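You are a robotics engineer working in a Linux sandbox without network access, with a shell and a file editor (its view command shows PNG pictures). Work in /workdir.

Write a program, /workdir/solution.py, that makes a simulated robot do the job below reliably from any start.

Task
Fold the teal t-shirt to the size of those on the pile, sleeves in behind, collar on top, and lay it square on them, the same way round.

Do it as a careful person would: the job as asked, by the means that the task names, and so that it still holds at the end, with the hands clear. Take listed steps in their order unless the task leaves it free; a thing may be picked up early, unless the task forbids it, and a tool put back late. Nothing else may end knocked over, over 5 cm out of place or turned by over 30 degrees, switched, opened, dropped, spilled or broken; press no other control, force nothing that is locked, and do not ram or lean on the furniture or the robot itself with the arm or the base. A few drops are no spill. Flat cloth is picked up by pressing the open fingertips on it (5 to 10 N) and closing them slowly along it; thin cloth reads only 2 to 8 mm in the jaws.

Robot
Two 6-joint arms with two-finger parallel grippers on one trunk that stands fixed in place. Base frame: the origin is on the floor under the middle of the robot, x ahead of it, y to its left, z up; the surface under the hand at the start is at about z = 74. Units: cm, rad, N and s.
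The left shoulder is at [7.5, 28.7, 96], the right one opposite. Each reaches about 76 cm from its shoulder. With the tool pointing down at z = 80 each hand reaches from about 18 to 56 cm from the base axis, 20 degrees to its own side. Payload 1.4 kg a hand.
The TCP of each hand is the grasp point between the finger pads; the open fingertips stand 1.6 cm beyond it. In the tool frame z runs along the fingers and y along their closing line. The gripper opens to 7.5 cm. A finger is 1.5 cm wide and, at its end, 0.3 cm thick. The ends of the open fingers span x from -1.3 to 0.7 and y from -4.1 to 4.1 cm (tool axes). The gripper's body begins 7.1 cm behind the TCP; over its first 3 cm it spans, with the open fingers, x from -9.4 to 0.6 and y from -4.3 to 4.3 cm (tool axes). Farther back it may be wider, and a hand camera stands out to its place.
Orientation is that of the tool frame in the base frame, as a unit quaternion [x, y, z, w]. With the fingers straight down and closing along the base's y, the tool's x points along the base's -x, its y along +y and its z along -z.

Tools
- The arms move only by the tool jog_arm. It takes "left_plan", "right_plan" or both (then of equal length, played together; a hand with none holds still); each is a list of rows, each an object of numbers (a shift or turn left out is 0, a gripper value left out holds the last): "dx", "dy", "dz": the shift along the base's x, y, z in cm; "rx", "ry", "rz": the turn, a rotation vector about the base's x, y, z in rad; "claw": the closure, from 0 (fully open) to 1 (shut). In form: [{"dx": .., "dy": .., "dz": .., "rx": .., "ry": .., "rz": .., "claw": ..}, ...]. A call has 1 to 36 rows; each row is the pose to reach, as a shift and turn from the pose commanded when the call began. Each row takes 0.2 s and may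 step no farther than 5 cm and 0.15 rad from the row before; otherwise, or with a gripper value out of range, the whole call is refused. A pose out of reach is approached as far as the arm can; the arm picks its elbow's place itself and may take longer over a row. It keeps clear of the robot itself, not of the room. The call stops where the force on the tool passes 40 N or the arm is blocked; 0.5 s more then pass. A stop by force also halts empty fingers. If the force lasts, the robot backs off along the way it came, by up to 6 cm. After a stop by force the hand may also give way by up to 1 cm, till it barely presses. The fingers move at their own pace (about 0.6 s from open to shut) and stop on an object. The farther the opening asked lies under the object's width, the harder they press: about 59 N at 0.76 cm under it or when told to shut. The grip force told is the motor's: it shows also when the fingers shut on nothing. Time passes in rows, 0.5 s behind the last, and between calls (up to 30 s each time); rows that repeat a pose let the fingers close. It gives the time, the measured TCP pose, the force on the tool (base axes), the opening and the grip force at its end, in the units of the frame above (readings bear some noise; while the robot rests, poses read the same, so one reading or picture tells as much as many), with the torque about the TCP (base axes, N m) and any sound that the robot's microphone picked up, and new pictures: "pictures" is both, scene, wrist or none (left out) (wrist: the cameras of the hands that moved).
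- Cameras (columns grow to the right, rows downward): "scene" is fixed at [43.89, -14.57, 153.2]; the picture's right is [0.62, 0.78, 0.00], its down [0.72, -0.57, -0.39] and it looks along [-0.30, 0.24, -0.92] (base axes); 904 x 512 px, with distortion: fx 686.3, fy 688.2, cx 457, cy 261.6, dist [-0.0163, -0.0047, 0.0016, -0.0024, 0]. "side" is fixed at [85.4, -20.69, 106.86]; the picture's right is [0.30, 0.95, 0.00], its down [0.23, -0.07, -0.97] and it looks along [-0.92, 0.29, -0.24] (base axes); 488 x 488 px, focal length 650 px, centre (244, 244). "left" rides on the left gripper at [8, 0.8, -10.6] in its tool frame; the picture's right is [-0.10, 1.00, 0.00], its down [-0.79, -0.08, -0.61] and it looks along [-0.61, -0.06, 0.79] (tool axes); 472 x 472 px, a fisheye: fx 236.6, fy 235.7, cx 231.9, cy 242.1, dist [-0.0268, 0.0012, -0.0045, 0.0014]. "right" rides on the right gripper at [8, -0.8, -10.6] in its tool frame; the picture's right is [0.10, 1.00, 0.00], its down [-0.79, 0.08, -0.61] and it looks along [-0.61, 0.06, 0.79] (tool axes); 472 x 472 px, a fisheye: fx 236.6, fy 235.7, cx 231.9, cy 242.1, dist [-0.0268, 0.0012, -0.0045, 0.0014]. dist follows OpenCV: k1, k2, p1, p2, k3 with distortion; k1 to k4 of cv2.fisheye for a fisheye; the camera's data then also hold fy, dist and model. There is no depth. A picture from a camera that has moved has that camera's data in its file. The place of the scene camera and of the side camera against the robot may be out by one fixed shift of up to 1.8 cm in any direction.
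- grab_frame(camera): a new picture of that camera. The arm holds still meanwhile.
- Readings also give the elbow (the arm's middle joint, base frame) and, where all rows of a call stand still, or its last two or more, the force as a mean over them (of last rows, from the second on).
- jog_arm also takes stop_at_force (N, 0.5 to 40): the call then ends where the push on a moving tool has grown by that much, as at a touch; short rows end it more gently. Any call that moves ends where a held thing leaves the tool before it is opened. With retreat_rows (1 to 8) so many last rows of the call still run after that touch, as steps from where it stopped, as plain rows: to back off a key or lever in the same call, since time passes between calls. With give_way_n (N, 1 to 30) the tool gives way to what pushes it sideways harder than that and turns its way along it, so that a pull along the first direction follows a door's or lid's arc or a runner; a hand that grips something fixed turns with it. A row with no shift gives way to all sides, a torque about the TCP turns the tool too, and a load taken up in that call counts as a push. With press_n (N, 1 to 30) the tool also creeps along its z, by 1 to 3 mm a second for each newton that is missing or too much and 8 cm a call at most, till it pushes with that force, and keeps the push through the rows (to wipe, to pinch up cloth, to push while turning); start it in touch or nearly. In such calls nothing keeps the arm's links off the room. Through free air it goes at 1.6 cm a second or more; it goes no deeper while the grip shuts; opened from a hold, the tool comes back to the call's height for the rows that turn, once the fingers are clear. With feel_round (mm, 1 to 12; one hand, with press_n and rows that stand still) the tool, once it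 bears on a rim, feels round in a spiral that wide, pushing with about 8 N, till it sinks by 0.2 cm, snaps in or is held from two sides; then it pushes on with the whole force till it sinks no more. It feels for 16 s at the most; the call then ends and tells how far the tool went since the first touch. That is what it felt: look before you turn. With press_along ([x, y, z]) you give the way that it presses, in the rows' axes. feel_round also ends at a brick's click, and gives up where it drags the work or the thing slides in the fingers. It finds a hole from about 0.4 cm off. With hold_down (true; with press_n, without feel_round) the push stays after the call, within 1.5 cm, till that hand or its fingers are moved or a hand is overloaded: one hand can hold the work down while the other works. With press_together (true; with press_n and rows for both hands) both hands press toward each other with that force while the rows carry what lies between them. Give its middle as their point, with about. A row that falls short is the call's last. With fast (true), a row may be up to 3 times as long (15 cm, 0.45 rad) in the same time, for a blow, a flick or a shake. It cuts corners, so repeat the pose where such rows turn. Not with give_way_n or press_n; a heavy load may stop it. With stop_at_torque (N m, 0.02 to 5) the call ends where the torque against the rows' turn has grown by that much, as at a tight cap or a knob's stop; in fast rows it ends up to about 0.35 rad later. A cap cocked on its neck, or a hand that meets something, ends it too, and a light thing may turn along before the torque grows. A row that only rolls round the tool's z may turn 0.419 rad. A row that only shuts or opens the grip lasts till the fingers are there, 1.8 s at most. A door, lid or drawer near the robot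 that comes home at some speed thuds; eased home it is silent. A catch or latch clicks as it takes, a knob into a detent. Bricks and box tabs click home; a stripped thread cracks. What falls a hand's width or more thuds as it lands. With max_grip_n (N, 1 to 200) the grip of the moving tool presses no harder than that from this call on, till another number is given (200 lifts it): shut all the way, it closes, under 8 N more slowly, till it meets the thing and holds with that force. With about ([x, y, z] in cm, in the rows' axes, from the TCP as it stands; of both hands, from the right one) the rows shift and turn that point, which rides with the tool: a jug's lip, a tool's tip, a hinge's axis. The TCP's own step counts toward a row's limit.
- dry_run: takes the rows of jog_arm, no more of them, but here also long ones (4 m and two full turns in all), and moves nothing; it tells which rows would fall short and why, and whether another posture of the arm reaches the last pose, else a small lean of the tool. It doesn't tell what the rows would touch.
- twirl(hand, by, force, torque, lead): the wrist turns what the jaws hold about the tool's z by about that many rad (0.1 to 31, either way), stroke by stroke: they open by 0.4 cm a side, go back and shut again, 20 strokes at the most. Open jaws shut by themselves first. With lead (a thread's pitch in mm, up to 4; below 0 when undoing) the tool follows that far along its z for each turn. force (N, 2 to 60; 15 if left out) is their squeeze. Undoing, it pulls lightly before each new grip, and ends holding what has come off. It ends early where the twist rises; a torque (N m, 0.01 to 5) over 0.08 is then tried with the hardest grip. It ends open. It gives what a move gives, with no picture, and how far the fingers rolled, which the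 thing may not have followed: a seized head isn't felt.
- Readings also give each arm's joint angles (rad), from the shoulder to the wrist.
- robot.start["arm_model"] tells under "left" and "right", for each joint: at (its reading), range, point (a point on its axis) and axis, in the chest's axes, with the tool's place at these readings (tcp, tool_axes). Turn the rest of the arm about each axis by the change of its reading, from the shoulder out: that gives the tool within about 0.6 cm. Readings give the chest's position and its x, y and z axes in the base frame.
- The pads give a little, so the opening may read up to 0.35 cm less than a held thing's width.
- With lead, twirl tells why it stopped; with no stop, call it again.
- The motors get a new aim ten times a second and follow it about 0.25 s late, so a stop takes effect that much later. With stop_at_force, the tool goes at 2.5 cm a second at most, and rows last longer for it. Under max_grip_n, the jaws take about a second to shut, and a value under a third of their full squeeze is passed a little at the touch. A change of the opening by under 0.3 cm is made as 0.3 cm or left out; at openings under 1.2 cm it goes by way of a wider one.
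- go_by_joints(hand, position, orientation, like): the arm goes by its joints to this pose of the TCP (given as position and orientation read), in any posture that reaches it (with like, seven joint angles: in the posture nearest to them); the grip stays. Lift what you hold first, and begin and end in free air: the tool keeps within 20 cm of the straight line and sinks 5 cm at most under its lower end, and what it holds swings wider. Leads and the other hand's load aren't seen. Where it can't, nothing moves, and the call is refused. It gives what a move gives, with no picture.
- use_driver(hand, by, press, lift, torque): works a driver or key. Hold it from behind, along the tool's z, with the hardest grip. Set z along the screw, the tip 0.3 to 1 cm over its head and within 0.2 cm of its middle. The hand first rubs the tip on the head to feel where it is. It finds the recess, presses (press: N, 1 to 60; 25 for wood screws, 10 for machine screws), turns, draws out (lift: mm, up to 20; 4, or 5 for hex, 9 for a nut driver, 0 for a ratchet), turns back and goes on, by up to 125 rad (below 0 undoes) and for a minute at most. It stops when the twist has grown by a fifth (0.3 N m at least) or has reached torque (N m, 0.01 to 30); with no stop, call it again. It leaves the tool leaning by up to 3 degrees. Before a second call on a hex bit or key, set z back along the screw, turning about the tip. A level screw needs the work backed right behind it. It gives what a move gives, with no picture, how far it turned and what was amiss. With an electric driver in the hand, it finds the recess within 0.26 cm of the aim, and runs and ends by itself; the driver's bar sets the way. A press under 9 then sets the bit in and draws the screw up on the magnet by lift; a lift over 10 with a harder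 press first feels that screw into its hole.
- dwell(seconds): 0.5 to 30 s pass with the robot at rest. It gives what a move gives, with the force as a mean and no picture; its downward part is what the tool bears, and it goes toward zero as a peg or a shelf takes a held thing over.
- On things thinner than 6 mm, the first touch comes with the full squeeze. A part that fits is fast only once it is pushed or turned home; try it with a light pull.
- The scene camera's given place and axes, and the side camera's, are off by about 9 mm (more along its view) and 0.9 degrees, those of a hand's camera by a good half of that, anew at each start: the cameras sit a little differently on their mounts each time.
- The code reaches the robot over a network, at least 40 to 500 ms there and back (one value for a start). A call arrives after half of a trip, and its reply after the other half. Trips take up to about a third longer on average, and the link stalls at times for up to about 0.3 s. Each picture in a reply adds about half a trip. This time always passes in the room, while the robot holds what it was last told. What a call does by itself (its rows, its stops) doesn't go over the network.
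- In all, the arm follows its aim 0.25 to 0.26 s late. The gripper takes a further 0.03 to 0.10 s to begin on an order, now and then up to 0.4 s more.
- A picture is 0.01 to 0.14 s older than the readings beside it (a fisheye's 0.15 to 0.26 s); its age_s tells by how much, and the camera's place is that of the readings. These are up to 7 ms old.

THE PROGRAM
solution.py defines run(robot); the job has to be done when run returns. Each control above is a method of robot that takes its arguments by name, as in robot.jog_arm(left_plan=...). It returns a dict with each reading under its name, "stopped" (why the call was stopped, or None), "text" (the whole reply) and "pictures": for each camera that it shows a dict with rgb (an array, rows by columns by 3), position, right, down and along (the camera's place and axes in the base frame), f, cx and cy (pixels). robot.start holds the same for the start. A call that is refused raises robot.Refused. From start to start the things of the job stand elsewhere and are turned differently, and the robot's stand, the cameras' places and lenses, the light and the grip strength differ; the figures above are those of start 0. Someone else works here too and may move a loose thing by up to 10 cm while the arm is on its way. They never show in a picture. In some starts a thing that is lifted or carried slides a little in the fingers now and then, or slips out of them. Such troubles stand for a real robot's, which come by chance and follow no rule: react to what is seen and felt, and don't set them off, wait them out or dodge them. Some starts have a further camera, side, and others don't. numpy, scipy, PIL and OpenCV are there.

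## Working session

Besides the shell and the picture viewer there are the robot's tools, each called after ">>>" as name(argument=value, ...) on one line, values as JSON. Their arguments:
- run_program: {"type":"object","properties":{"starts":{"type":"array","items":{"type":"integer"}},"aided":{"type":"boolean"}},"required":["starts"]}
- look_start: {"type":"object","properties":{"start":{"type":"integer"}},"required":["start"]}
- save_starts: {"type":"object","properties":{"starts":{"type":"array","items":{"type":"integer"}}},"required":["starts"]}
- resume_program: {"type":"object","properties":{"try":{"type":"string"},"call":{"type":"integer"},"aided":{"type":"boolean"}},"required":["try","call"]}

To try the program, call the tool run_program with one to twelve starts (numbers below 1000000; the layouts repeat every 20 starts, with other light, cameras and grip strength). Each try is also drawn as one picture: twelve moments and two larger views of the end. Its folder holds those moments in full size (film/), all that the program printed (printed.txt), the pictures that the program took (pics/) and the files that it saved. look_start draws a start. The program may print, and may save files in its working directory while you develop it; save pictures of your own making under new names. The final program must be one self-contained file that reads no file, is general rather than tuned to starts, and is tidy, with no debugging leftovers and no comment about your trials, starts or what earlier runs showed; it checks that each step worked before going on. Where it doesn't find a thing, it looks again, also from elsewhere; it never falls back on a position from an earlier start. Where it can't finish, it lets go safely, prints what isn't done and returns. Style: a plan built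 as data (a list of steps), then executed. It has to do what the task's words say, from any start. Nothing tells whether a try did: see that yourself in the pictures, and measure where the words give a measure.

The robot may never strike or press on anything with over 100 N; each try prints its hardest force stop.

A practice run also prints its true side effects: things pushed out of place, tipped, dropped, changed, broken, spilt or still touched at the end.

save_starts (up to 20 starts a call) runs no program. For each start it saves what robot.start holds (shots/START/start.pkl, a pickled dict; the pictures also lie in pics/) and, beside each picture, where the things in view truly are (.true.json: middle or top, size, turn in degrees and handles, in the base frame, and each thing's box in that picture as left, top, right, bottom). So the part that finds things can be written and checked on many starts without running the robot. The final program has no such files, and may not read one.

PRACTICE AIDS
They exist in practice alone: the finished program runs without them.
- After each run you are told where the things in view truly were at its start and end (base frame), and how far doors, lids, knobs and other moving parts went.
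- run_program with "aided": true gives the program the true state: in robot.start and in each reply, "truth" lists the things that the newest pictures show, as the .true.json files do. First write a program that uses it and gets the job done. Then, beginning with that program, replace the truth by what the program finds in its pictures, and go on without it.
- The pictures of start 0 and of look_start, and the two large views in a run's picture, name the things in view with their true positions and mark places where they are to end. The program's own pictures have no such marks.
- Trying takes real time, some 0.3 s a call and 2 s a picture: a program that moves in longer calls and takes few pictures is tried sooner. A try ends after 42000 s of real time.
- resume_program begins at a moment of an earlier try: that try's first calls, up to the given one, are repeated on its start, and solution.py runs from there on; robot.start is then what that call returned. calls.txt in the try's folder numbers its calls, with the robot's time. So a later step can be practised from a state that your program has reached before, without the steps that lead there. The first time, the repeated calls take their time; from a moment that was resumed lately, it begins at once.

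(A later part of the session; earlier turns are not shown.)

```bash
cd /workdir && head -c 29000 src/e_job.py
```

```text
# ------------------------------------------------------------------ the job

UP = np.array([0, 0, 1.0])
SIDES = {"left": -1, "right": 1}    # on which side of the shirt each hand holds it
PILE_TOP = TABLE + 4.2
PRESS = 7.0                         # N on the fingertips while they pinch
TOLERANCE = 2.5                     # of the folded shirt's size and edges against the pile's

LEFT_PARKED = Goal(np.array([33.0, 36, 93]), pointing(-30, 5), OPEN)
SHIRT_VIEWS = [Goal(np.array([30.0, -3, 101]), pointing(5, 22), OPEN),
               Goal(np.array([36.0, -7, 99]), pointing(22, 22), OPEN),
               Goal(np.array([36.0, -14, 99]), pointing(0, 22), OPEN)]
FOLDED_VIEWS = [Goal(np.array([32.0, -1, 99]), pointing(5, 13), OPEN),
                Goal(np.array([28.0, -8, 101]), pointing(0, 10), OPEN)] + SHIRT_VIEWS
PILE_VIEWS = [Goal(np.array([34.0, -37, 99]), pointing(0, 15), OPEN),
              Goal(np.array([38.0, -30, 100]), pointing(-10, 22), OPEN),
              Goal(np.array([30.0, -44, 100]), pointing(0, 14), OPEN),
              Goal(np.array([30.0, -22, 100]), pointing(0, 14), OPEN)]

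# Coming down on the cloth: height, share of the press.
DESCENT = [(2.5, 0), (1.5, 0), (0.8, 0), (0.3, 0), (-0.1, 0), (-0.1, 0.33), (-0.1, 0.67), (-0.1, 1)]
# Letting go, so that the held end falls over forward: how far on, height.
BRUSH = [(0.5, 0), (1.2, 0), (2.0, 0.2), (3.5, 0.8), (2.5, 9)]
# Laying the shirt out, for the near hem corner and the near shoulder: ahead of the near edge's place, height, lean.
LAYING = {"left": [(18.8, 24, 25), (26.8, 39.5, 50), (26.8, 39.5, 50), (24.8, 31, 40), (6.8, 16.5, 10),
                   (-3.6, 5.4, 0), (-0.45, 3.9, 0), (1.7, 1.8, 0)],
          "right": [(21.1, 23, 25), (29.1, 38.5, 50), (29.1, 38.5, 50), (27.1, 28, 40), (9.1, 11.5, 10),
                    (3.1, 3, 0), (2.4, 2, 0), (2.1, 1.6, 0)]}
FAR_FOLD = {"left": 19.5, "right": 18.4}    # how far from the near edge the hem and the sleeve are folded over
# Bringing the shoulders over: short of their place, height, share of the turning over, share of the last pose.
OVER = [(24, 17, 0.35, 0), (16.2, 17, 0.57, 0), (9.5, 11, 0.75, 0.3), (2.9, 5, 0.92, 0.8), (0, 2.8, 1, 1)]
LAND_LEAN = {"left": 20, "right": -13}
HALF_OVER = 0.8
BOTH_LAYERS = 39.6                          # the lengths of the halved shirt's two layers together
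HOLD = {"left": (1.8, 2.4), "right": (2.2, 2.0)}    # where it is carried: in from the hem, in from the side
CARRY_GRIPS = [((-160, 28), (-15, 24)), ((-165, 32), (-10, 28)), ((-145, 32), (-25, 28))]    # yaw, lean
# Letting go on the pile: forward, outward, height.
SLIP_OUT = [(0, 0.5, 0), (0.2, 1.5, 0), (0.5, 2.5, 0.5), (0.5, 2.8, 9)]
SLIP_OPEN = 3.5
AHEAD, ASIDE, SWAY, TAUT = 0.8, -0.2, -0.6, 1.2


def require(condition, fault):
    if not condition:
        raise Trouble(fault)


def above(frame):
    """A station from which to look down on a folded shirt."""
    return Goal(at(np.clip(frame.origin - [5, 0], [28, -46], [40, -10]), 100), pointing(0, 14), OPEN)


def glide(start, end, part):
    """A frame on the arc from one frame to the other."""
    turn, chord = end.angle - start.angle, end.origin - start.origin
    way = np.linalg.norm(chord) * toward(bearing(chord) + (part - 1) * turn / 2)
    return Frame(start.origin + part * way, start.angle + part * turn)


def arch(start, end, rise):
    """Goals from one place over to the other, as high as the cloth in the hand allows."""
    return [between(start, end, part).moved(UP * rise * (1 - abs(2 * part - 1) ** 1.5))
            for part in np.linspace(0, 1, 9)[1:]]


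def brushed(path, way, opening=3.5):
    """The path, and then goals that open the fingers and brush the held end over, along the way."""
    return path + [path[-1].moved(at(far * way, high), opening=opening) for far, high in BRUSH]


def crossed(arm, tip, yaw, turned=0.0, more=0.0):
    """A goal for a hand that holds one of two corners side by side: the hands lean past each other.

    The more the corners have turned from lying along x to lying along y, the less that is needed.
    """
    out = (tip - arm.points[0])[:2]
    if arm.name == "left":
        least = more + np.interp(np.linalg.norm(out), [30, 58], [30, 48 - 10 * turned])
        return arm.leaning(tip, yaw, least, 70, min(bearing(out), -65 - 1.1 * more))
    return arm.leaning(tip, yaw, more + 28 * (1 - turned), 60, 78 + turned * (bearing(out) - 78))


class Job:
    """What is known of the scene, and the steps of the work with their checks."""

    def __init__(self, robot):
        self.hands = Hands(robot)
        for name in HANDS:
            if name in robot.start["pictures"]:
                self.hands[name].view(robot.start["pictures"][name])
        self.room = -np.inf, np.inf     # from which x to which x the table is clear
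        self.seen = None                # the last map: its colours, and what of it was in sight
        self.shirt = None               # the shirt's outline
        self.pile = self.size = None    # a frame from the pile's middle toward its collar; its length and width
        self.home = None                # that frame before the pile was slid
        self.beneath = None             # that frame in the shirt's, once the shirt hides the pile

    # -------------------------------------------------------------- looking

    def survey(self, what, find, height, stations):
        """Look from one station after another till the whole thing is in sight."""
        colours, seen = np.zeros(MAP_XY.shape[:2] + (3,), np.uint8), np.zeros(MAP_XY.shape[:2], bool)
        for station in stations:
            self.hands.move({"left": [LEFT_PARKED], "right": [station]}, step=4.5, wait=1)
            new, sight = self.hands.view("right").from_above(height)
            colours, seen = np.where(seen[..., None], colours, new), seen | sight
            found = find(colours, seen)
            if found and found.hidden < 0.01:
                break
        require(found and found.hidden < 0.1, f"the {what} is not in sight")
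        self.seen = colours, seen
        return found

    def look_at_shirt(self, height, stations):
        self.shirt = self.survey("shirt", partial(find_shirt, farthest=self.room[1]), height, stations)

    def look_at_pile(self):
        stations = ([above(self.pile)] if self.pile else []) + PILE_VIEWS
        if self.beneath:
            self.look_at_shirt(PILE_TOP + 0.8, stations)
            box = self.shirt.box(self.pile.angle)[0]
            self.pile = Frame(box.point(*self.beneath.origin), box.angle + self.beneath.angle)
        else:
            outline = self.survey("pile", find_pile, PILE_TOP - 1.2, stations)
            box, *size = outline.box(bearing(outline.centre - print_on(outline, self.seen[0])))
            self.pile, self.size = Frame(box.point(0.6, -0.15), box.angle - 1.3), np.array(size) + [1.2, 0.8]
        note("pile", pile=self.pile, size=self.size)

    def shirt_frame(self):
        """A frame along the shirt's folded near edge, from the collar toward the hem, and the outline in it."""
        s, t = Frame(self.shirt.centre, 90).local(self.shirt.points).T
        edge = fit_line(self.shirt.points[(s > s.min() + 7) & (s < s.max() - 4) & (t < 0)], 90)
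        frame = Frame(edge.point(edge.local(self.shirt.points)[:, 0].min(), 0), edge.angle)
        return frame, frame.local(self.shirt.points)

    def collar_end(self):
        """A frame from the foot of the halved shirt's print, and places across it where the chest ends too soon."""
        box = self.shirt.box(90)[0]
        frame = Frame(box.point(box.local(self.shirt.print)[:, 0].min(), 0), box.angle)
        s, t = frame.local(self.shirt.points).T
        places = np.linspace(-7, 7, 8)
        ends = np.array([s[np.abs(t - place) < 0.8].max(initial=0) for place in places])
        note("collar", ends=ends)
        return frame, places[ends < 13.6]

    # -------------------------------------------------------------- handling

    def first_possible(self, plan, choices, pinching=True):
        """The paths of the first choice that the arms can follow."""
        for choice in choices:
            try:
                paths = plan(*choice)
            except OutOfReach:
                note("unreachable", choice=choice)
                continue
            if self.hands.can_do({name: [path[0].moved(6 * UP), path[0]._replace(push=PRESS)] * pinching + path
                                  for name, path in paths.items()}):
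                note("chosen", choice=choice)
                return paths
        raise OutOfReach("the arms cannot get there together")

    def aim_at(self, grips, height):
        """Look at these places on the shirt from close above. Gives the shift that puts each hand right."""
        self.hands.move({name: [goal.moved(6 * UP)] for name, goal in grips.items()}, step=4.5, wait=1)
        shifts = {}
        for name, goal in grips.items():
            slip, doubt = slip_of(self.hands.view(name), self.shirt, goal.tip, height)
            note("slip", name=name, slip=slip, doubt=doubt, goal=goal)
            require(doubt < 0.55 and np.linalg.norm(slip[:2]) < 3.5, "the shirt is not where it was seen")
            shifts[name] = at(-slip, 0)
        return shifts

    def pinch(self, grips):
        """Press the open fingertips on the cloth and shut them."""
        self.hands.move({name: [goal.moved(z * UP, push=part * PRESS) for z, part in DESCENT]
                         for name, goal in grips.items()}, step=2.0)
        for _ in range(4):
            light = [name for name in grips if self.hands[name].force[2] < PRESS]
            if light:
                self.hands.move({name: [self.hands[name].goal.moved(-0.4 * UP)] for name in light})
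        self.hands.move({name: [self.hands[name].goal._replace(opening=0.0)] for name in grips}, wait=1)
        note("held", widths={name: self.hands[name].opening for name in grips})
        require(all(self.hands[name].opening > 0.07 for name in grips), "the fingers shut on nothing")

    def handle(self, paths, height, legs):
        """Pinch the cloth at the first goal of each path, and follow the rest in legs of (goals, cm a row).

        The last leg lets go. If the cloth slips or a hand is stopped before, what is still held is laid down:
        where it was, or, in the last leg but one, where it was to go.
        """
        shifts = self.aim_at({name: path[0] for name, path in paths.items()}, height)
        paths = {name: [goal.moved(shifts[name]) for goal in path] for name, path in paths.items()}
        self.pinch({name: path[0] for name, path in paths.items()})
        done = 1
        for left_over, (count, step) in zip(range(len(legs) - 1, -1, -1), legs):
            try:
                self.hands.move({name: path[done:done + count] for name, path in paths.items()}, step)
            except Trouble:
                if left_over == 1:
                    self.hands.move({name: path[done + count - 1:] for name, path in paths.items()})
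                elif left_over:
                    self.hands.move({name: path[done - 1:0:-1] + [path[0].moved(2 * UP, opening=0.0)]
                                     for name, path in paths.items()})
                raise
            done += count

    def clear_hands(self):
        """Open the hands where they are, and lift them."""
        goals = {name: self.hands[name].goal for name in HANDS}
        goals = {name: goal._replace(opening=max(goal.opening, 3.5), push=0.0) for name, goal in goals.items()}
        with suppress(Trouble):
            self.hands.move({name: [goal, goal, goal.moved(UP * max(TABLE + 15 - goal.tip[2], 0))]
                             for name, goal in goals.items()})

    def slide_pile(self, end):
        """Push the pile by the lowest shirt's side, with both fingers of the right hand, till its frame is there."""
        arm, start, turn = self.hands["right"], self.pile, end.angle - self.pile.angle
        along, across = Frame(start.origin, start.angle + turn / 2).local(end.origin)
        side, half = -np.sign(across), self.size[1] / 2
        s = np.clip(side * (half * along / across + 90 * np.radians(turn) / abs(across)), -6.2, 6.2)

        def goal(flip, lean, part, gap, z):
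            frame = glide(start, end, part)
            tip, out = at(frame.point(s, side * (half + 0.6 + gap)), TABLE + z), frame.angle - 90 * side
            if lean:
                return arm.reachable(Goal(tip, pointing(out + flip, lean, out + 180), OPEN))
            tool = arm.leaning(tip, out + flip).tool
            opening = 2 / max(abs(tool[2, 1]), 2 / OPEN)
            return Goal(tip + UP * abs(tool[2, 1]) * opening / 2, tool, opening)

        stages = [(0, 3, 10), (0, 3, 2), (0, 1.5, 1.8)] + [(part, 0, 1.25) for part in np.linspace(0, 1, 5)]
        stages += [(1, 2.5, 1.8), (1, 3, 11)]
        path = self.first_possible(lambda *hand: {"right": [goal(*hand, *stage) for stage in stages]},
                                   [(0, 25), (0, 15), (180, 35), (0, 6), (0, 0), (180, 0)], pinching=False)["right"]
        self.hands.move({"right": path[:2]}, step=4)
        self.hands.move({"right": path[2:]}, step=2)
        self.pile = end

    # -------------------------------------------------------------- the steps and their checks

    def find_things(self):
        self.look_at_pile()
        self.look_at_shirt(TABLE + 1, SHIRT_VIEWS)
        self.room = free_depth(*self.seen, self.shirt)
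        self.hands.view("left")

    def check_found(self):
        require(self.pile and self.shirt, "the shirt or the pile is not in sight")

    def lay_out(self):
        """Lift the shirt by its near shoulder and hem corner; lay it flat, with the near side folded in."""
        first, second = max(self.shirt.hull_sides(), key=lambda side: np.linalg.norm(side[1] - side[0]))
        on_fold = np.abs(Frame(first, bearing(second - first)).local(self.shirt.points)[:, 1]) < 0.8
        fold = fit_line(self.shirt.points[on_fold], 90)
        local = fold.local(self.shirt.points)
        hem = corner(local[local[:, 0] > local[:, 0].max() - 8], 1, 1)
        require(np.ptp(local[:, 0]) > 36 and hem[1] < 21, "the shirt's near hem corner does not show")
        grips = {"left": (hem - [2.3, 0.6], fold.angle - 185, 4.5),
                 "right": ((local[:, 0].min() + 1.3, 2.3), fold.angle + 2, 5.0)}

        near = np.clip(min(28, self.room[1] - 35), max(26.7, self.room[0] + 3.7), 32)
        pile_side = max(self.pile.point(s * self.size[0] / 2, -self.size[1] / 2)[1] for s in (-1, 1))
        shoulder = np.clip(pile_side + 5.5, -14, -10.5)
        note("place", near=near, shoulder=shoulder, room=self.room)
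        paths = {}
        for name, y, way in (("left", shoulder + 38.3, toward(0)), ("right", shoulder, 0.7 * toward(180))):
            spot, yaw, opening = grips[name]
            grip = self.hands[name].upright(at(fold.point(*spot), TABLE + 0.2), yaw, opening)
            paths[name] = brushed([grip, grip.moved(7 * UP, opening=0.0)] + [
                Goal(np.array([near + x, y, TABLE + z]), pointing(90 * SIDES[name], lean, 0), 0.0)
                for x, z, lean in LAYING[name]], way)
        self.handle(paths, TABLE + 1, [(4, 4.5), (5, 3.5), (5, 3)])

    def check_laid_out(self):
        self.look_at_shirt(TABLE + 0.5, SHIRT_VIEWS)
        s, t = self.shirt_frame()[1].T
        note("laid", length=s.max(), width=t[s > 26].max(initial=0), sleeve=t[s < 24].max(), area=self.shirt.area)
        require(38 < s.max() < 48 and 22 < t[s > 26].max() < 32 and self.shirt.area > 950, "the shirt is not flat")

    def fold_far_side(self):
        """Fold in the far hem corner and the far sleeve, or the one of them that is still out."""
        frame, local = self.shirt_frame()
        hem = corner(local[local[:, 0] > local[:, 0].max() - 12], 1, 1) - [2.0, 0.6]
        cuff = corner(local[local[:, 0] < 24], -0.2, 1) + [1.0, -1.0]
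        cuff[1] -= np.clip(frame.point(*cuff)[0] + 3.5 - self.room[1], 0, 6)
        note("flat", frame=frame, hem=hem, cuff=cuff)
        paths = {}
        for name, (s, t), yaw, last in (("left", hem, -180, -180), ("right", cuff, -18, 0)):
            span = t - 1.5 - FAR_FOLD[name]
            if span > 1:
                grip = self.hands[name].upright(at(frame.point(s, t), TABLE + 0.2), frame.angle + yaw, 4.5)
                end = Goal(at(frame.point(s, FAR_FOLD[name] - span + 1.3), TABLE + 2.2),
                           pointing(frame.angle + last, 25, frame.angle - 90), 0.0)
                paths[name] = brushed([grip] + arch(grip, end, 0.8 * span), toward(frame.angle + 90))
        require(paths, "there is no corner to fold the far side by")
        self.handle(paths, TABLE + 0.5, [(8, 3), (5, 3)])

    def check_strip(self):
        self.look_at_shirt(TABLE + 0.8, FOLDED_VIEWS)
        s, t = self.shirt_frame()[1].T
        note("strip", length=s.max(), widths=[t[np.abs(s - place) < 2].max(initial=0) for place in (7, 15, 23, 31, 39)])
        require(38 < s.max() < 48, "the shirt is rucked up")
        require(t.max() < self.size[1] + 4.5, "the far side sticks out")

    def fold_in_half(self):
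        """Take both shoulders, draw the shirt to the middle of the table and fold the chest over onto the hem."""
        frame, local = self.shirt_frame()
        s, t = local.T
        require(s.max() > 38, "the shirt does not lie at its full length")
        spots = {name: corner(local[s < 8], -0.6, side) + [0.6, -0.8 * side] for name, side in SIDES.items()}
        first = np.mean([spot[0] for spot in spots.values()])
        hem = np.median(s[(s > s.max() - 4) & (t > 2) & (t < 16)])
        drag = np.clip(frame.point(hem, 9)[1] - 9, 8, 22)
        land = hem - drag + HALF_OVER - first
        note("half", frame=frame, spots=spots, hem=hem, drag=drag, land=land)
        stages = [(first - 0.5, 5, 0, 0), (first - drag + 6, 15, 0, 0)]
        stages += [(land - short, z, over, last) for short, z, over, last in OVER]

        def plan(outward, *hands):
            paths = {}
            for name, (yaw, lean), spread in zip(HANDS, hands, (0, 1)):
                arm, (s, t), yaw = self.hands[name], spots[name], yaw + frame.angle - 90
                path = [arm.upright(at(frame.point(s, t), TABLE + 0.3), yaw, 3.6, lean)]
                for along, z, over, last in stages:
                    place = frame.point(along + (1 - 2 * over) * (s - first), t + (1 - last) * outward + last * spread)
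                    path.append(crossed(arm, at(place, TABLE + z), yaw, more=last * LAND_LEAN[name]))
                paths[name] = brushed(path, toward(frame.angle), 3.0)
            return paths

        choices = [(outward, *hands) for outward in (0, 2, 4) for hands in (((-70, 20), (72, 24)), ((-85, 28), (80, 20)))]
        self.handle(self.first_possible(plan, choices), TABLE + 0.8, [(2, 3), (2, 3), (3, 3), (5, 3)])

    def check_halved(self):
        self.look_at_shirt(TABLE + 1.5, FOLDED_VIEWS)
        _, length, width = self.shirt.box(90)
        note("halved", length=length, width=width)
        require(17 < length < 28 and width < 26 and len(self.shirt.print) > 40, "the chest does not lie on the hem")

    def smooth_collar(self):
        """Where the collar has stayed folded back, stroke it forward."""
        frame, short = self.collar_end()
        if len(short) > 1:
            t = np.clip(short.mean(), -3.5, 3.5)
            path = [self.hands["right"].upright(at(frame.point(s, t), TABLE + z), frame.angle - 10, 7.0, 35)
                    for s, z in ((0, 11), (0.5, 4.5), (2, 3), (9, 3), (15, 2.7), (18, 3), (18.5, 12))]
            for leg in (path[:3], path[3:4], path[4:]):
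                self.hands.move({"right": leg}, step=2.5)
            self.check_halved()

    def check_collar(self):
        require(len(self.collar_end()[1]) <= 1, "the collar is folded back")

    def unhandiness(self, pile):
        """By how many cm a pile with this frame lies too far, too near or too close to the shirt to lay it there."""
        length, width = self.size
        nearest = min(pile.point(s * length / 2, t * width / 2)[0] for s in (-1, 1) for t in (-1, 1))
        front, back = (np.linalg.norm(pile.point(s, 2 - width / 2) - self.hands["left"].points[0, :2])
                       for s in (length / 2 - 2, -length / 2))
        gap = (-pile.local(self.shirt.points[::4])[:, 1]).min() - width / 2
        return np.maximum([front - 64, back - 59, max(26, self.room[0] + 1) - nearest, 2 - gap], 0) @ [1, 0.5, 0.7, 2]

    def bring_pile_near(self):
        """The left hand cannot reach across to most places of the pile: slide the pile toward it."""
        self.look_at_pile()
        self.home = self.home or self.pile
        for _ in range(3):
            origin, angle = self.pile
            ends = [(far + 0.2 * abs(turn) + 0.1 * abs(drift),
                     Frame(origin + far * toward(angle + turn / 2 + 90 + drift), angle + turn))
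                    for far in range(2, 28) for drift in range(-20, 21, 5) for turn in range(-40, 61, 4)
                    if abs(9.5 * np.tan(np.radians(drift)) + 90 * np.radians(turn) / far) < 9]
            end = min(ends, key=lambda end: end[0] + 8 * self.unhandiness(end[1]))[1]
            note("handy", now=self.pile, bad=self.unhandiness(self.pile), end=end, then=self.unhandiness(end))
            if self.unhandiness(self.pile) < self.unhandiness(end) + 1.2:
                break
            self.slide_pile(end)
            self.look_at_pile()

    def check_pile_near(self):
        require(self.unhandiness(self.pile) < 6, "the pile is out of the left hand's reach")

    def carry_over(self):
        """Pinch all layers below both shoulders, lift the folded shirt and draw it onto the pile."""
        require(not self.beneath, "the shirt cannot be taken up from the pile again")
        box, length, _ = self.shirt.box(90)
        local, whole, spots = box.local(self.shirt.points), max(length, 21), {}
        for name, side in SIDES.items():
            s = BOTH_LAYERS - whole - HOLD[name][0] - length / 2
            edge = np.median(local[(np.abs(local[:, 0] - s + 1) < 1.5) & (side * local[:, 1] > 5), 1])
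            spots[name] = np.array([s, edge - side * HOLD[name][1]])
        s = np.mean([spot[0] for spot in spots.values()])
        hang = s + length / 2
        start = Frame(box.point(s, 0), box.angle)
        place = Frame(self.pile.point(hang - whole / 2 + AHEAD, ASIDE), self.pile.angle)
        note("carry", box=box, length=length, width=_, spots=spots, pile=self.pile)

        # The hands' middle, their height, the share of the turn to the pile's way round, how far the shirt hangs.
        lifted, hung = start.point(-0.6 * hang, 0), place.point(-1 - hang, SWAY)
        stages = [(start.point(-0.5, 0), TABLE + 6, 0, 0), (start.point(-0.3 * hang, 0), TABLE + 0.75 * hang, 0, 0.3),
                  (lifted, TABLE + hang + 3, 0.1, 0.6)]
        stages += [(lifted + part * (hung - lifted), PILE_TOP + hang + 2.5, turn, 1)
                   for part, turn in ((0.3, 0.45), (0.65, 0.85), (1, 1))]
        stages += [(place.origin + part * (hung - place.origin), PILE_TOP + z, 1, hangs) for part, z, hangs in (
            (1, hang - 0.5, 1), (0.65, 0.75 * hang, 1), (0.3, 0.5 * hang, 0.6), (0.09, 4.5, 0.2), (0, 2, 0))]

        def plan(*hands):
            paths = {}
            for (name, side), (yaw, lean) in zip(SIDES.items(), hands):
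                arm, (ahead, t) = self.hands[name], spots[name] - [s, 0]
                opening = 2 * HOLD[name][1] + 1.4
                path = [arm.upright(at(start.point(ahead, t), TABLE + 0.6), start.angle + yaw, opening, lean)]
                for middle, z, turn, hangs in stages:
                    frame = Frame(middle, start.angle + turn * (place.angle - start.angle))
                    tip = at(frame.point(ahead * (1 - hangs), t + side * (TAUT + 0.5 * hangs)), z + ahead * hangs)
                    if name == "right" and turn == 1:
                        path.append(arm.leaning(tip, frame.angle + yaw, 32 - 19 * hangs, 60, frame.angle))
                    else:
                        path.append(crossed(arm, tip, frame.angle + yaw, turn ** 2))
                paths[name] = path + [path[-1].moved(at(np.array([on, side * out]) @ place.axes(), z), opening=SLIP_OPEN)
                                      for on, out, z in SLIP_OUT]
            return paths

        self.handle(self.first_possible(plan, CARRY_GRIPS), TABLE + 1.5, [(3, 3), (3, 3), (3, 3), (2, 3), (4, 3)])

    def check_on_pile(self):
        self.look_at_shirt(PILE_TOP + 0.8, [above(self.pile)] + PILE_VIEWS)
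        box, *size = self.shirt.box(self.pile.angle)
        if np.linalg.norm(box.origin - self.pile.origin) > 15:
            self.check_halved()
            self.look_at_pile()
            raise Trouble("the shirt still lies on the table")
        self.beneath = Frame(box.local(self.pile.origin), self.pile.angle - box.angle)
        excess = size - self.size
        note("placed", beneath=self.beneath, excess=excess)
        require(np.abs(excess).max() < TOLERANCE, "the shirt is not folded to the pile's size")
        require((np.abs(self.beneath.origin) + np.abs(excess) / 2).max() < TOLERANCE and abs(self.beneath.angle) < 12,
                "the shirt does not lie square on the pile")

    def put_pile_back(self):
        if self.home and abs(self.pile.local(self.home.origin)[1]) > 2:
            self.slide_pile(self.home)

    def check_pile_back(self):
        if self.home:
            self.look_at_pile()
            off = self.pile.local(self.home.origin)
            note("back", off=off, turn=self.home.angle - self.pile.angle)
            require(abs(off[1]) <= 2 and np.linalg.norm(off) < 4.5 and abs(self.home.angle - self.pile.angle) < 25,
                    "the pile is not back in its place")


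# ------------------------------------------------------------------ the plan

class Step(NamedTuple):
    what: str
    do: Callable
    check: Callable
    anyway: bool = False    # done also after an earlier step has failed


PLAN = [
    Step("find the shirt and the pile", Job.find_things, Job.check_found),
    Step("lay the shirt out, its near side folded in", Job.lay_out, Job.check_laid_out),
    Step("fold the far side in", Job.fold_far_side, Job.check_strip),
    Step("fold the shirt in half", Job.fold_in_half, Job.check_halved),
    Step("smooth the collar", Job.smooth_collar, Job.check_collar),
    Step("slide the pile into reach of both hands", Job.bring_pile_near, Job.check_pile_near),
    Step("lay the shirt square on the pile", Job.carry_over, Job.check_on_pile),
    Step("slide the pile back to its place", Job.put_pile_back, Job.check_pile_back, anyway=True),
]


def fault_in(action, job):
    """Do it. If it goes wrong, free the hands and give the reason."""
    try:
        action(job)
    except (Trouble, ValueError, IndexError, cv2.error) as trouble:
        note("trouble", text=traceback.format_exc()[-700:])
        job.clear_hands()
        return str(trouble) if isinstance(trouble, Trouble) else "the shirt's outline cannot be made out"
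    return None


def attempt(step, job):
    """Do the step till its check passes, three times at most. Gives what is then still amiss, or None."""
    for _ in range(3):
        mishap = fault_in(step.do, job)
        if mishap:
            print(f"While trying to {step.what}: {mishap}.")
        fault = fault_in(step.check, job)
        if not fault:
            break
    return fault


def run(robot):
    job, undone = Job(robot), []
    for step in PLAN:
        fault = attempt(step, job) if step.anyway or not undone else "an earlier step failed"
        if fault:
            undone.append(f"Not done: {step.what} ({fault}).")
    print("\n".join(undone) or "The shirt lies folded on the pile.")
```

```bash
cd /workdir && cat dev/harness.py dev/variants.py dev/res.py dev/final.py dev/maps.py dev/zw.py dev/v7.py dev/v9.py dev/build.sh
```

```text
# ---- development harness
import os, pickle, time, traceback, sys
LOG = []
def _short(v):
    if isinstance(v, np.ndarray): return np.round(v, 2).tolist()
    if isinstance(v, (float, np.floating)): return round(float(v), 2)
    if isinstance(v, Goal): return _short(v.tip)
    if isinstance(v, dict): return {k: _short(x) for k, x in v.items()}
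    if isinstance(v, (tuple, list)): return [_short(x) for x in v]
    return v
def _plain(v):
    if isinstance(v, dict): return {k: _plain(x) for k, x in v.items()}
    if isinstance(v, (tuple, list)): return [_plain(x) for x in v]
    return v
def _stack():
    f, names = sys._getframe(), []
    while f:
        if f.f_code.co_filename == _stack.__code__.co_filename and f.f_code.co_name[0] not in '_<' and f.f_code.co_name not in ('run', 'note', 'call', 'attempt', 'fault_in'): names.append(f.f_code.co_name)
        f = f.f_back
    return '/'.join(names[::-1])
def note(tag, **data):
    LOG.append(dict(kind='note', tag=tag, where=_stack(), **_plain(data)))
    open('log.txt', 'a').write(f"  # {tag} {_short(data)}\n")
class Recorder:
    def __init__(s, robot): s.r, s.start, s.Refused, s.t0, s.n, s.truth = robot, robot.start, robot.Refused, time.time(), 0, None
    def __getattr__(s, name):
        def call(**kw):
            where = _stack()
            if name == 'jog_arm' and any(w in where for w in V.get('film', ())) and 'survey' not in where and 'pinch' not in where and 'aim_at' not in where: kw = dict(kw, pictures='both')
            rep = getattr(s.r, name)(**kw); s.n += 1; s.truth = rep.get('truth', s.truth)
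            LOG.append(dict(kind=name, n=s.n, where=where, args=kw, reply=rep))
            o = f"{s.n} {name} {where} t={rep.get('time_s')} real={time.time()-s.t0:.0f} stop={rep.get('stopped')}"
            if name == 'jog_arm':
                for h in HANDS:
                    if h + '_plan' in kw: o += f" | {h[0]} n={len(kw[h+'_plan'])} p={rep[h+'_position']} F={rep[h+'_wrist_force']} w={rep[h+'_grip_width']} g={rep[h+'_grasp_force']}"
            open('log.txt', 'a').write(o + '\n')
            return rep
        return call
_move, _view, _run = Hands.move, Arm.view, run
def _move2(self, paths, *a, **k):
    _move(self, paths, *a, **k)
    note('miss', **{h: self[h].truly(self[h].joints)[0] - self[h].goal.tip for h in paths})
def _view2(self, picture, strict=False):
    v = _view(self, picture, strict)
    if v is None: return v
    LOG.append(dict(kind='view', where=_stack(), name=self.name, errors=self.errors.copy(), data={k: x for k, x in v.__dict__.items() if k not in ('edges', 'lengths')}))
    return v
Hands.move, Arm.view = _move2, _view2
def run(robot):
    number = int(os.getcwd().split('start')[-1].split('_')[0])
    V.update(VARIANTS[(number // 20) % len(VARIANTS)])
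    globals().update({k: v for k, v in V.items() if k.isupper()})
    note('variant', **V)
    try:
        _run(Recorder(robot))
    except Exception:
        print(traceback.format_exc().splitlines()[-1][-150:]); open('log.txt', 'a').write(traceback.format_exc())
    finally:
        pickle.dump(LOG, open('log.pkl', 'wb'))

V = dict(film=('carry_over', 'smooth_collar'))
OUT = [(0.3, 0.3, 0), (0.8, 0.8, 0), (1.5, 1.5, 0.7), (1.5, 1.5, 9)]
G55 = dict(CARRY_GRIPS=[((-145, 28), (-35, 24)), ((-145, 32), (-35, 28)), ((-165, 32), (-10, 28))], SLIP_OUT=OUT, SLIP_OPEN=5.5)
FLOP = dict(LAND_LEAN={"left": 0, "right": 0})
VARIANTS = [{}, G55, {}, FLOP, {}, G55, {}, dict(FLOP, **G55), {}, G55, FLOP, {}]
exec(open('dev/load.py').read())
# res.py RUN: per start, the packet against the pile (truth), after each look at the packet
run=sys.argv[1]
for d in sorted(glob.glob(f'runs/{run}_*'),key=lambda d:int(d.split('start')[-1])):
    if not os.path.exists(d+'/log.pkl'): continue
    L=load(d); n=int(d.split('start')[-1])
    W=[e['widths'] for e in L if e.get('tag')=='held' and 'carry' in e['where']]
    I=[i for i,e in enumerate(L) if e['kind']=='view' and 'look_at_packet' in e['where']]
    if not I: print(n,'--'); continue
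    for i in ([I[0]] if len(sys.argv)<3 else [I[-1]]):
        trs=[x['reply'].get('truth') for x in L[:i] if 'reply' in x]; t=thing(trs[-1]); y=next(thing(tr,'yellow t') for tr in trs[::-1] if thing(tr,'yellow t'))
        F=Frame(np.array(y['centre'][:2]),y['yaw']+90)
        c=F.local(np.array(t['corners'])[:,:2]); c=np.array([corner(c,a,b) for a,b in((1,-1),(1,1),(-1,1),(-1,-1))])
        e=c-np.array([(1,-1),(1,1),(-1,1),(-1,-1)])*[11.45,9.45]
        own=F.local(np.array(t['own_corners'])[:,:2])
        print(n,'v%d'%((n//20)%12),'w',[round(x,2) for x in W[-1].values()],'top',t['top_z'],'err FL,FR,NR,NL',' '.join('%4.1f,%4.1f'%tuple(p) for p in e),'| neck %4.1f,%4.1f z%.1f'%(*F.local(np.array(t['neck'][:2])),t['neck'][2]),'| own',' '.join('%4.1f,%4.1f'%tuple(p) for p in own))
exec(open('dev/load.py').read())
# final.py out run cols where: first packet view of that step for each start, over the pile
out,run,cols=sys.argv[1],sys.argv[2],int(sys.argv[3]); ims=[]; which=int(sys.argv[4]) if len(sys.argv)>4 else 0
for d in sorted(glob.glob(f'runs/{run}_*'),key=lambda d:int(d.split('start')[-1])):
    if not os.path.exists(d+'/log.pkl'): continue
    L=load(d); I=[i for i,e in enumerate(L) if e['kind']=='view' and 'look_at_packet' in e['where']]
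    if not I: continue
    i=I[which]; e=L[i]; trs=[x['reply'].get('truth') for x in L[:i] if 'reply' in x]; t=thing(trs[-1]); y=next(thing(tr,'yellow t') for tr in trs[::-1] if thing(tr,'yellow t'))
    c=np.round(y['centre'][:2]); B=[c[0]-19,c[0]+19,c[1]-17,c[1]+17,9]
    im=ortho(mkview(e),79.2,B); F=Frame(np.array(y['centre'][:2]),y['yaw']+90)
    line(im,B,[F.point(a*11.45,b*9.45) for a,b in((1,1),(1,-1),(-1,-1),(-1,1))])
    txt=''
    if t:
        for p in t['own_corners']+[t['neck']]: dot(im,B,p,r=2)
        line(im,B,t['corners'],(0,0,255)); txt=f" top {t['top_z']}"
    cv2.putText(im,d.split('start')[-1]+txt,(30,18),0,0.6,(255,0,0),2); ims.append(im)
sheet(ims,cols,out)
exec(open('dev/load.py').read())
# maps.py out run where cols [B,z] : last survey view of that step for each start
out,run,where,cols=sys.argv[1],sys.argv[2],sys.argv[3],int(sys.argv[4]); ims=[]
a=list(map(float,(sys.argv[5] if len(sys.argv)>5 else '20,64,-26,29,7,74.6').split(','))); B=a[:5]
for d in sorted(glob.glob(f'runs/{run}_*'),key=lambda d:int(d.split('start')[-1])):
    if not os.path.exists(d+'/log.pkl'): continue
    L=load(d); I=[i for i,e in enumerate(L) if e['kind']=='view' and where in e['where'] and 'survey' in e['where'] and 'look_at_pile' not in e['where']]
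    if not I: continue
    e=L[I[0]]; im=ortho(mkview(e),a[5],B); t=thing(L[I[0]-1]['reply'].get('truth'))
    if t:
        for p in t['own_corners']+[t['neck']]: dot(im,B,p,r=2)
    cv2.putText(im,d.split('start')[-1],(30,18),0,0.6,(255,0,0),2); ims.append(im)
sheet(ims,cols,out)
exec(open('dev/load.py').read())
# zw.py H cams idx starts...: whole film frames (upper part of the fisheye)
H=int(sys.argv[1]); cams=sys.argv[2].split(','); idx=[int(i) for i in sys.argv[3].split(',')]; ims=[]
for d in sys.argv[4:]:
    L=load(glob.glob('runs/*'+d)[-1]); E=[e for e in L if e['kind']=='jog_arm' and e['reply'].get('pictures') and 'spy' not in e['where']]
    for c in cams:
        for i in idx:
            if i>=len(E) or c not in E[i]['reply']['pictures']: ims.append(np.zeros((int(H*0.8),H,3),np.uint8)); continue
            p=E[i]['reply']['pictures'][c]; im=np.uint8((p['rgb'][...,::-1]/255.)**0.65*255)
            if c in HANDS: im=im[:350,16:456]
            else:
                m=tealness(cv2.blur(p['rgb'],(5,5)))>1.5; r,q=np.nonzero(m); w=300 if c=='side' else 450; h=int(w*.8)
                x=int(np.clip((np.mean(q) if len(q) else 0)-w/2,0,im.shape[1]-w)); y=int(np.clip((np.mean(r) if len(r) else 0)-h/2,0,im.shape[0]-h)); im=im[y:y+h,x:x+w]
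            im=cv2.resize(np.ascontiguousarray(im),(H,int(H*0.8)),interpolation=cv2.INTER_AREA); cv2.putText(im,f"{d} {i} {c}",(3,14),0,0.5,(0,255,255),1); ims.append(im)
n=len(idx)*len(cams)
sheet(ims,n if n*H<=1500 else len(idx),'view/s.jpg')
exec(open('dev/load.py').read())
for d in sorted(glob.glob(f'runs/{sys.argv[1]}_*')):
    L=load(d); o=[]
    for e in L:
        if e['kind']=='jog_arm' and 'carry_over' in e['where'] and 'survey' not in e['where']:
            r=e['reply']; t=thing(r.get('truth'))
            if r['left_grip_width']<2 and t:
                own=np.array(t['own_corners'])
                o.append('w %.2f %.2f z %.0f/%.0f hemz %.0f %.0f'%(r['left_grip_width'],r['right_grip_width'],r['left_position'][2],r['right_position'][2],own[0,2],own[1,2]))
    print(d[-4:],' | '.join(o))
exec(open('dev/load.py').read())
# vertical force at the end of each pinch descent
for run in sys.argv[1:]:
  for d in sorted(glob.glob(f'runs/{run}_*'),key=lambda d:int(d.split('start')[-1])):
    L=load(d); o=[]
    for i,e in enumerate(L):
        if e.get('tag')=='held':
            J=[x for x in L[:i] if x['kind']=='jog_arm']; r=J[-2]['reply']; r2=J[-1]['reply']
            o.append('%s F %4.1f %4.1f > %4.1f %4.1f w %.2f %.2f'%(e['where'][:6],r['left_wrist_force'][2],r['right_wrist_force'][2],r2['left_wrist_force'][2],r2['right_wrist_force'][2],r2['left_grip_width'],r2['right_grip_width']))
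    print(d[-4:],' | '.join(o))
cd /workdir; cat src/[a-e]_*.py dev/variants.py dev/harness.py > solution.py; python -c "import solution"
```

```bash
cd /workdir && sed -i "s/'look_at_packet'/'check_on_pile'/" dev/res.py dev/final.py && python dev/res.py 025; python dev/final.py view/f.jpg 025 4; python dev/v7.py 025; grep "# placed\|# back\|# collar\|# halved" runs/025_*/log.txt | sed 's/runs.025_start//; s/.log.txt//' | cut -c1-170
```

```text
3601 v0 w [0.61, 0.45] top 83.0 err FL,FR,NR,NL -1.9,-0.8 -0.7,-0.6  0.9,-1.5  0.8, 0.2 | neck 10.6,-0.6 z78.3 | own  4.8,-5.6 -4.8,-4.2 -5.1, 8.3 -1.0,-1.1
3623 v1 w [0.81, 0.62] top 82.4 err FL,FR,NR,NL -1.9,-0.4 -0.7,-0.1  0.7, 0.9  0.9, 0.9 | neck 10.2, 0.1 z78.3 | own  5.4,-6.4  4.7, 2.5  1.1,-2.7  0.2, 0.2
3645 v2 w [0.44, 0.73] top 81.9 err FL,FR,NR,NL -2.3, 0.0 -0.3,-0.3  2.3, 2.4 -0.0, 1.5 | neck 10.4, 1.8 z78.6 | own  4.5,-4.4  5.5, 2.3  0.7,-2.1 -0.1, 0.2
3666 v3 w [0.73, 0.49] top 82.1 err FL,FR,NR,NL -3.8, 0.4 -1.3,-4.3  1.6, 1.5 -1.1, 2.2 | neck  8.1,-0.2 z78.3 | own  3.5,-5.2  2.7, 2.5  0.4,-7.3  1.2, 1.7
3688 v4 w [0.71, 0.74] top 82.1 err FL,FR,NR,NL -2.1,-0.6 -0.1,-1.6  1.3,-0.0  0.4, 0.3 | neck 10.6, 0.5 z78.3 | own  5.6,-5.1  5.8, 3.5 -0.0, 7.0  0.6,-1.3
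3711 v5 w [0.69, 0.6] top 83.9 err FL,FR,NR,NL -3.3,-0.0 -3.4,-0.2  0.0,-3.7  2.0, 0.1 | neck  9.1, 0.7 z78.3 | own  4.5,-5.7 -5.6,-8.3 -7.3, 5.9 -0.1,-0.6
3734 v6 w [0.49, 0.61] top 82.0 err FL,FR,NR,NL -2.2,-0.5  0.0,-0.9  2.0, 0.3  0.7, 0.7 | neck 10.8, 0.5 z78.3 | own  5.3,-4.9  5.0, 1.2  1.5,-4.4  0.6, 0.1
3757 v7 w [0.41, 0.58] top 82.5 err FL,FR,NR,NL -2.4,-0.0 -2.4,-3.4  1.6, 1.4  0.4, 1.8 | neck  4.0,-0.6 z79.0 | own  2.9,-6.2  3.6, 3.3  2.1,-5.1  1.7, 1.7
3776 v8 w [0.43, 0.79] top 82.4 err FL,FR,NR,NL -3.3, 0.4 -0.6, 0.7  1.8, 2.1 -0.1, 2.2 | neck 10.3, 1.7 z78.3 | own  5.4,-3.6  5.5, 5.8  1.9, 4.8 -1.4,-2.8
3787 v9 w [0.69, 0.45] top 83.7 err FL,FR,NR,NL -1.2, 3.3 -3.7, 1.6  0.1,-2.0  0.9, 1.6 | neck  7.7, 2.3 z78.3 | own  4.0,-7.2 -7.5,-6.2 -5.9, 5.7  1.5,-5.9
3812 v10 w [0.43, 0.6] top 82.3 err FL,FR,NR,NL -3.7,-2.6 -0.7,-0.3  1.1, 1.5 -0.2, 0.6 | neck  9.6,-1.3 z78.3 | own  6.2,-7.0  4.6, 2.4  1.8,-1.4 -0.1,-1.5
3820 v11 w [0.63, 0.75] top 82.4 err FL,FR,NR,NL -3.2, 0.0 -2.6,-2.1  0.9, 1.4  0.4, 1.5 | neck  5.9, 0.7 z78.3 | own  4.5,-5.5  3.5, 3.3  2.4,-6.2  0.4,-0.0
3601 w 0.61 0.45 z 76/76 hemz 74 75 | w 0.59 0.43 z 95/94 hemz 93 74 | w 0.58 0.43 z 99/98 hemz 96 78 | w 0.58 0.43 z 88/87 hemz 86 78 | w 0.58 0.43 z 82/82 hemz 80 78
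3623 w 0.81 0.62 z 77/77 hemz 74 75 | w 0.78 0.62 z 96/94 hemz 92 90 | w 0.70 0.59 z 101/98 hemz 97 94 | w 0.70 0.59 z 91/88 hemz 87 83 | w 0.70 0.53 z 85/83 hemz 81 79
3645 w 0.44 0.73 z 75/76 hemz 75 75 | w 0.44 0.73 z 94/93 hemz 92 90 | w 0.42 0.69 z 98/98 hemz 96 94 | w 0.42 0.69 z 88/87 hemz 86 84 | w 0.42 0.69 z 81/81 hemz 80 79
3666 w 0.73 0.49 z 76/77 hemz 74 75 | w 0.70 0.49 z 93/92 hemz 89 89 | w 0.66 0.49 z 97/96 hemz 94 93 | w 0.66 0.45 z 88/86 hemz 85 83 | w 0.66 0.45 z 83/81 hemz 80 80
3688 w 0.71 0.74 z 77/76 hemz 74 74 | w 0.70 0.72 z 96/93 hemz 93 90 | w 0.67 0.70 z 100/98 hemz 97 94 | w 0.67 0.70 z 90/87 hemz 87 83 | w 0.67 0.70 z 84/81 hemz 80 79
3711 w 0.69 0.60 z 76/76 hemz 74 75 | w 0.63 0.48 z 94/93 hemz 91 80 | w 0.63 0.48 z 99/97 hemz 96 83 | w 0.63 0.48 z 89/87 hemz 86 79 | w 0.63 0.48 z 83/81 hemz 80 79
3734 w 0.49 0.61 z 77/76 hemz 74 74 | w 0.49 0.61 z 96/94 hemz 93 90 | w 0.48 0.53 z 101/97 hemz 97 94 | w 0.48 0.53 z 91/87 hemz 87 83 | w 0.48 0.53 z 85/81 hemz 81 79
3757 w 0.41 0.58 z 77/77 hemz 74 75 | w 0.41 0.51 z 94/92 hemz 89 88 | w 0.37 0.48 z 99/96 hemz 93 92 | w 0.37 0.48 z 90/86 hemz 84 82 | w 0.37 0.48 z 84/81 hemz 79 80
3776 w 0.43 0.79 z 76/77 hemz 75 75 | w 0.42 0.77 z 96/94 hemz 92 90 | w 0.42 0.74 z 100/98 hemz 96 94 | w 0.42 0.74 z 90/88 hemz 86 84 | w 0.42 0.74 z 84/82 hemz 79 79
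3787 w 0.69 0.45 z 77/76 hemz 74 75 | w 0.68 0.45 z 95/92 hemz 89 79 | w 0.62 0.45 z 99/96 hemz 94 82 | w 0.62 0.45 z 96/93 hemz 91 79 | w 0.62 0.45 z 89/85 hemz 84 79 | w 0.62 0.45 z 83/80 hemz 79 79
3812 w 0.43 0.60 z 76/77 hemz 74 75 | w 0.43 0.53 z 95/94 hemz 91 90 | w 0.41 0.50 z 99/98 hemz 96 95 | w 0.41 0.50 z 88/87 hemz 86 84 | w 0.41 0.50 z 83/82 hemz 80 79
3820 w 0.63 0.75 z 77/77 hemz 74 75 | w 0.60 0.69 z 94/93 hemz 90 89 | w 0.54 0.69 z 99/97 hemz 94 92 | w 0.51 0.69 z 89/87 hemz 84 83 | w 0.51 0.69 z 84/82 hemz 80 79
3601:  # halved {'length': 22.2, 'width': 21.17}
3601:  # collar {'ends': [15.67, 15.95, 16.28, 15.44, 15.1, 15.63, 16.53, 15.73]}
3601:  # collar {'ends': [15.67, 15.95, 16.28, 15.44, 15.1, 15.63, 16.53, 15.73]}
3601:  # placed {'beneath': [[0.48, -0.04], 4.0], 'excess': [0.42, 2.37]}
3601:  # back {'off': [-1.38, 1.05], 'turn': 4.0}
3623:  # halved {'length': 22.75, 'width': 20.75}
3623:  # collar {'ends': [16.0, 16.25, 16.75, 16.0, 15.5, 15.5, 16.25, 16.25]}
3623:  # collar {'ends': [16.0, 16.25, 16.75, 16.0, 15.5, 15.5, 16.25, 16.25]}
3623:  # placed {'beneath': [[0.67, -0.49], -4.0], 'excess': [-1.02, 2.38]}
3623:  # back {'off': [3.55, 1.66], 'turn': 2.0}
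3645:  # halved {'length': 22.23, 'width': 21.4}
3645:  # collar {'ends': [15.39, 15.57, 15.99, 16.33, 15.26, 15.02, 15.44, 16.12]}
3645:  # collar {'ends': [15.39, 15.57, 15.99, 16.33, 15.26, 15.02, 15.44, 16.12]}
3645:  # placed {'beneath': [[0.75, -0.2], -8.0], 'excess': [-1.35, 2.97]}
3645:  # placed {'beneath': [[0.5, -0.04], -8.0], 'excess': [-1.3, 2.94]}
3645:  # placed {'beneath': [[0.63, -0.2], -7.0], 'excess': [-1.31, 2.92]}
3645:  # back {'off': [-0.93, 0.82], 'turn': 1.0}
3666:  # halved {'length': 24.06, 'width': 19.04}
3666:  # collar {'ends': [15.32, 15.71, 16.86, 16.82, 15.71, 15.36, 15.94, 16.87]}
3666:  # collar {'ends': [15.32, 15.71, 16.86, 16.82, 15.71, 15.36, 15.94, 16.87]}
3666:  # placed {'beneath': [[0.91, 0.03], -8.0], 'excess': [-1.66, 0.92]}
3666:  # back {'off': [0.1, 1.42], 'turn': 3.0}
3688:  # halved {'length': 20.6, 'width': 19.38}
3688:  # collar {'ends': [14.28, 14.16, 12.35, 12.5, 12.99, 13.52, 13.76, 14.5]}
3688:  # halved {'length': 22.23, 'width': 19.37}
3688:  # collar {'ends': [16.0, 16.07, 16.31, 16.13, 14.96, 14.81, 15.41, 16.36]}
3688:  # placed {'beneath': [[0.6, 0.18], -2.0], 'excess': [-0.75, 0.79]}
3688:  # back {'off': [-1.43, 1.63], 'turn': 2.0}
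3711:  # halved {'length': 23.0, 'width': 20.5}
3711:  # collar {'ends': [15.25, 16.5, 16.75, 15.75, 15.5, 15.75, 16.5, 16.0]}
3711:  # collar {'ends': [15.25, 16.5, 16.75, 15.75, 15.5, 15.75, 16.5, 16.0]}
3711:  # placed {'beneath': [[0.78, 0.3], 15.0], 'excess': [-0.49, 2.31]}
3711:  # placed {'beneath': [[0.66, 0.17], 14.0], 'excess': [-0.42, 2.34]}
3711:  # placed {'beneath': [[0.78, 0.26], 15.0], 'excess': [-0.5, 2.24]}
3711:  # back {'off': [0.74, 1.39], 'turn': 6.0}
3734:  # halved {'length': 22.25, 'width': 20.0}
3734:  # collar {'ends': [15.56, 15.95, 16.6, 16.14, 15.28, 15.01, 15.9, 16.48]}
3734:  # collar {'ends': [15.56, 15.95, 16.6, 16.14, 15.28, 15.01, 15.9, 16.48]}
3734:  # placed {'beneath': [[0.45, 0.05], -5.0], 'excess': [-1.2, 1.05]}
3734:  # back {'off': [-0.64, 1.62], 'turn': 2.0}
3757:  # halved {'length': 23.78, 'width': 19.47}
3757:  # collar {'ends': [15.68, 16.14, 16.99, 16.29, 15.52, 15.38, 15.53, 16.1]}
3757:  # collar {'ends': [15.68, 16.14, 16.99, 16.29, 15.52, 15.38, 15.53, 16.1]}
3757:  # placed {'beneath': [[1.16, -0.46], -6.0], 'excess': [-1.94, 0.84]}
3757:  # back {'off': [-4.41, 1.95], 'turn': 0.0}
3757:  # back {'off': [-4.32, 1.79], 'turn': 0.0}
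3757:  # back {'off': [-4.37, 1.82], 'turn': 0.0}
3776:  # halved {'length': 22.25, 'width': 20.25}
3776:  # collar {'ends': [15.75, 15.75, 16.25, 16.5, 15.25, 15.0, 15.75, 16.25]}
3776:  # collar {'ends': [15.75, 15.75, 16.25, 16.5, 15.25, 15.0, 15.75, 16.25]}
3776:  # placed {'beneath': [[0.95, -1.1], -4.0], 'excess': [-1.74, 2.11]}
3776:  # back {'off': [-2.26, 1.05], 'turn': 6.0}
3787:  # halved {'length': 22.44, 'width': 21.3}
3787:  # collar {'ends': [14.16, 14.07, 13.4, 13.16, 13.71, 14.01, 14.58, 14.97]}
3787:  # halved {'length': 23.54, 'width': 20.22}
3787:  # collar {'ends': [15.4, 15.75, 17.3, 17.25, 15.81, 15.39, 15.85, 16.51]}
3787:  # placed {'beneath': [[1.04, -1.98], 1.0], 'excess': [0.81, 2.38]}
3787:  # placed {'beneath': [[1.03, -1.74], 1.0], 'excess': [0.81, 2.39]}
3787:  # placed {'beneath': [[1.04, -1.97], -1.0], 'excess': [0.92, 2.5]}
3787:  # back {'off': [-2.06, -1.23], 'turn': 7.0}
3812:  # halved {'length': 22.5, 'width': 21.25}
3812:  # collar {'ends': [15.75, 16.5, 16.75, 15.75, 15.25, 15.75, 16.75, 16.0]}
3812:  # collar {'ends': [15.75, 16.5, 16.75, 15.75, 15.25, 15.75, 16.75, 16.0]}
3812:  # placed {'beneath': [[0.95, 0.21], -5.0], 'excess': [-1.13, 2.84]}
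3812:  # placed {'beneath': [[0.83, 0.34], -4.0], 'excess': [-1.09, 2.87]}
3812:  # placed {'beneath': [[0.95, 0.21], -5.0], 'excess': [-1.18, 2.82]}
3812:  # back {'off': [-0.51, 1.38], 'turn': 1.0}
3820:  # halved {'length': 23.64, 'width': 20.31}
3820:  # collar {'ends': [15.16, 15.77, 16.66, 16.33, 15.44, 15.44, 15.82, 16.48]}
3820:  # collar {'ends': [15.16, 15.77, 16.66, 16.33, 15.44, 15.44, 15.82, 16.48]}
3820:  # placed {'beneath': [[1.47, -0.14], -3.0], 'excess': [-2.29, 1.59]}
3820:  # placed {'beneath': [[1.35, -0.08], -3.0], 'excess': [-2.28, 1.68]}
3820:  # back {'off': [0.76, 2.52], 'turn': 3.0}
3820:  # back {'off': [0.62, -1.49], 'turn': 6.0}
```

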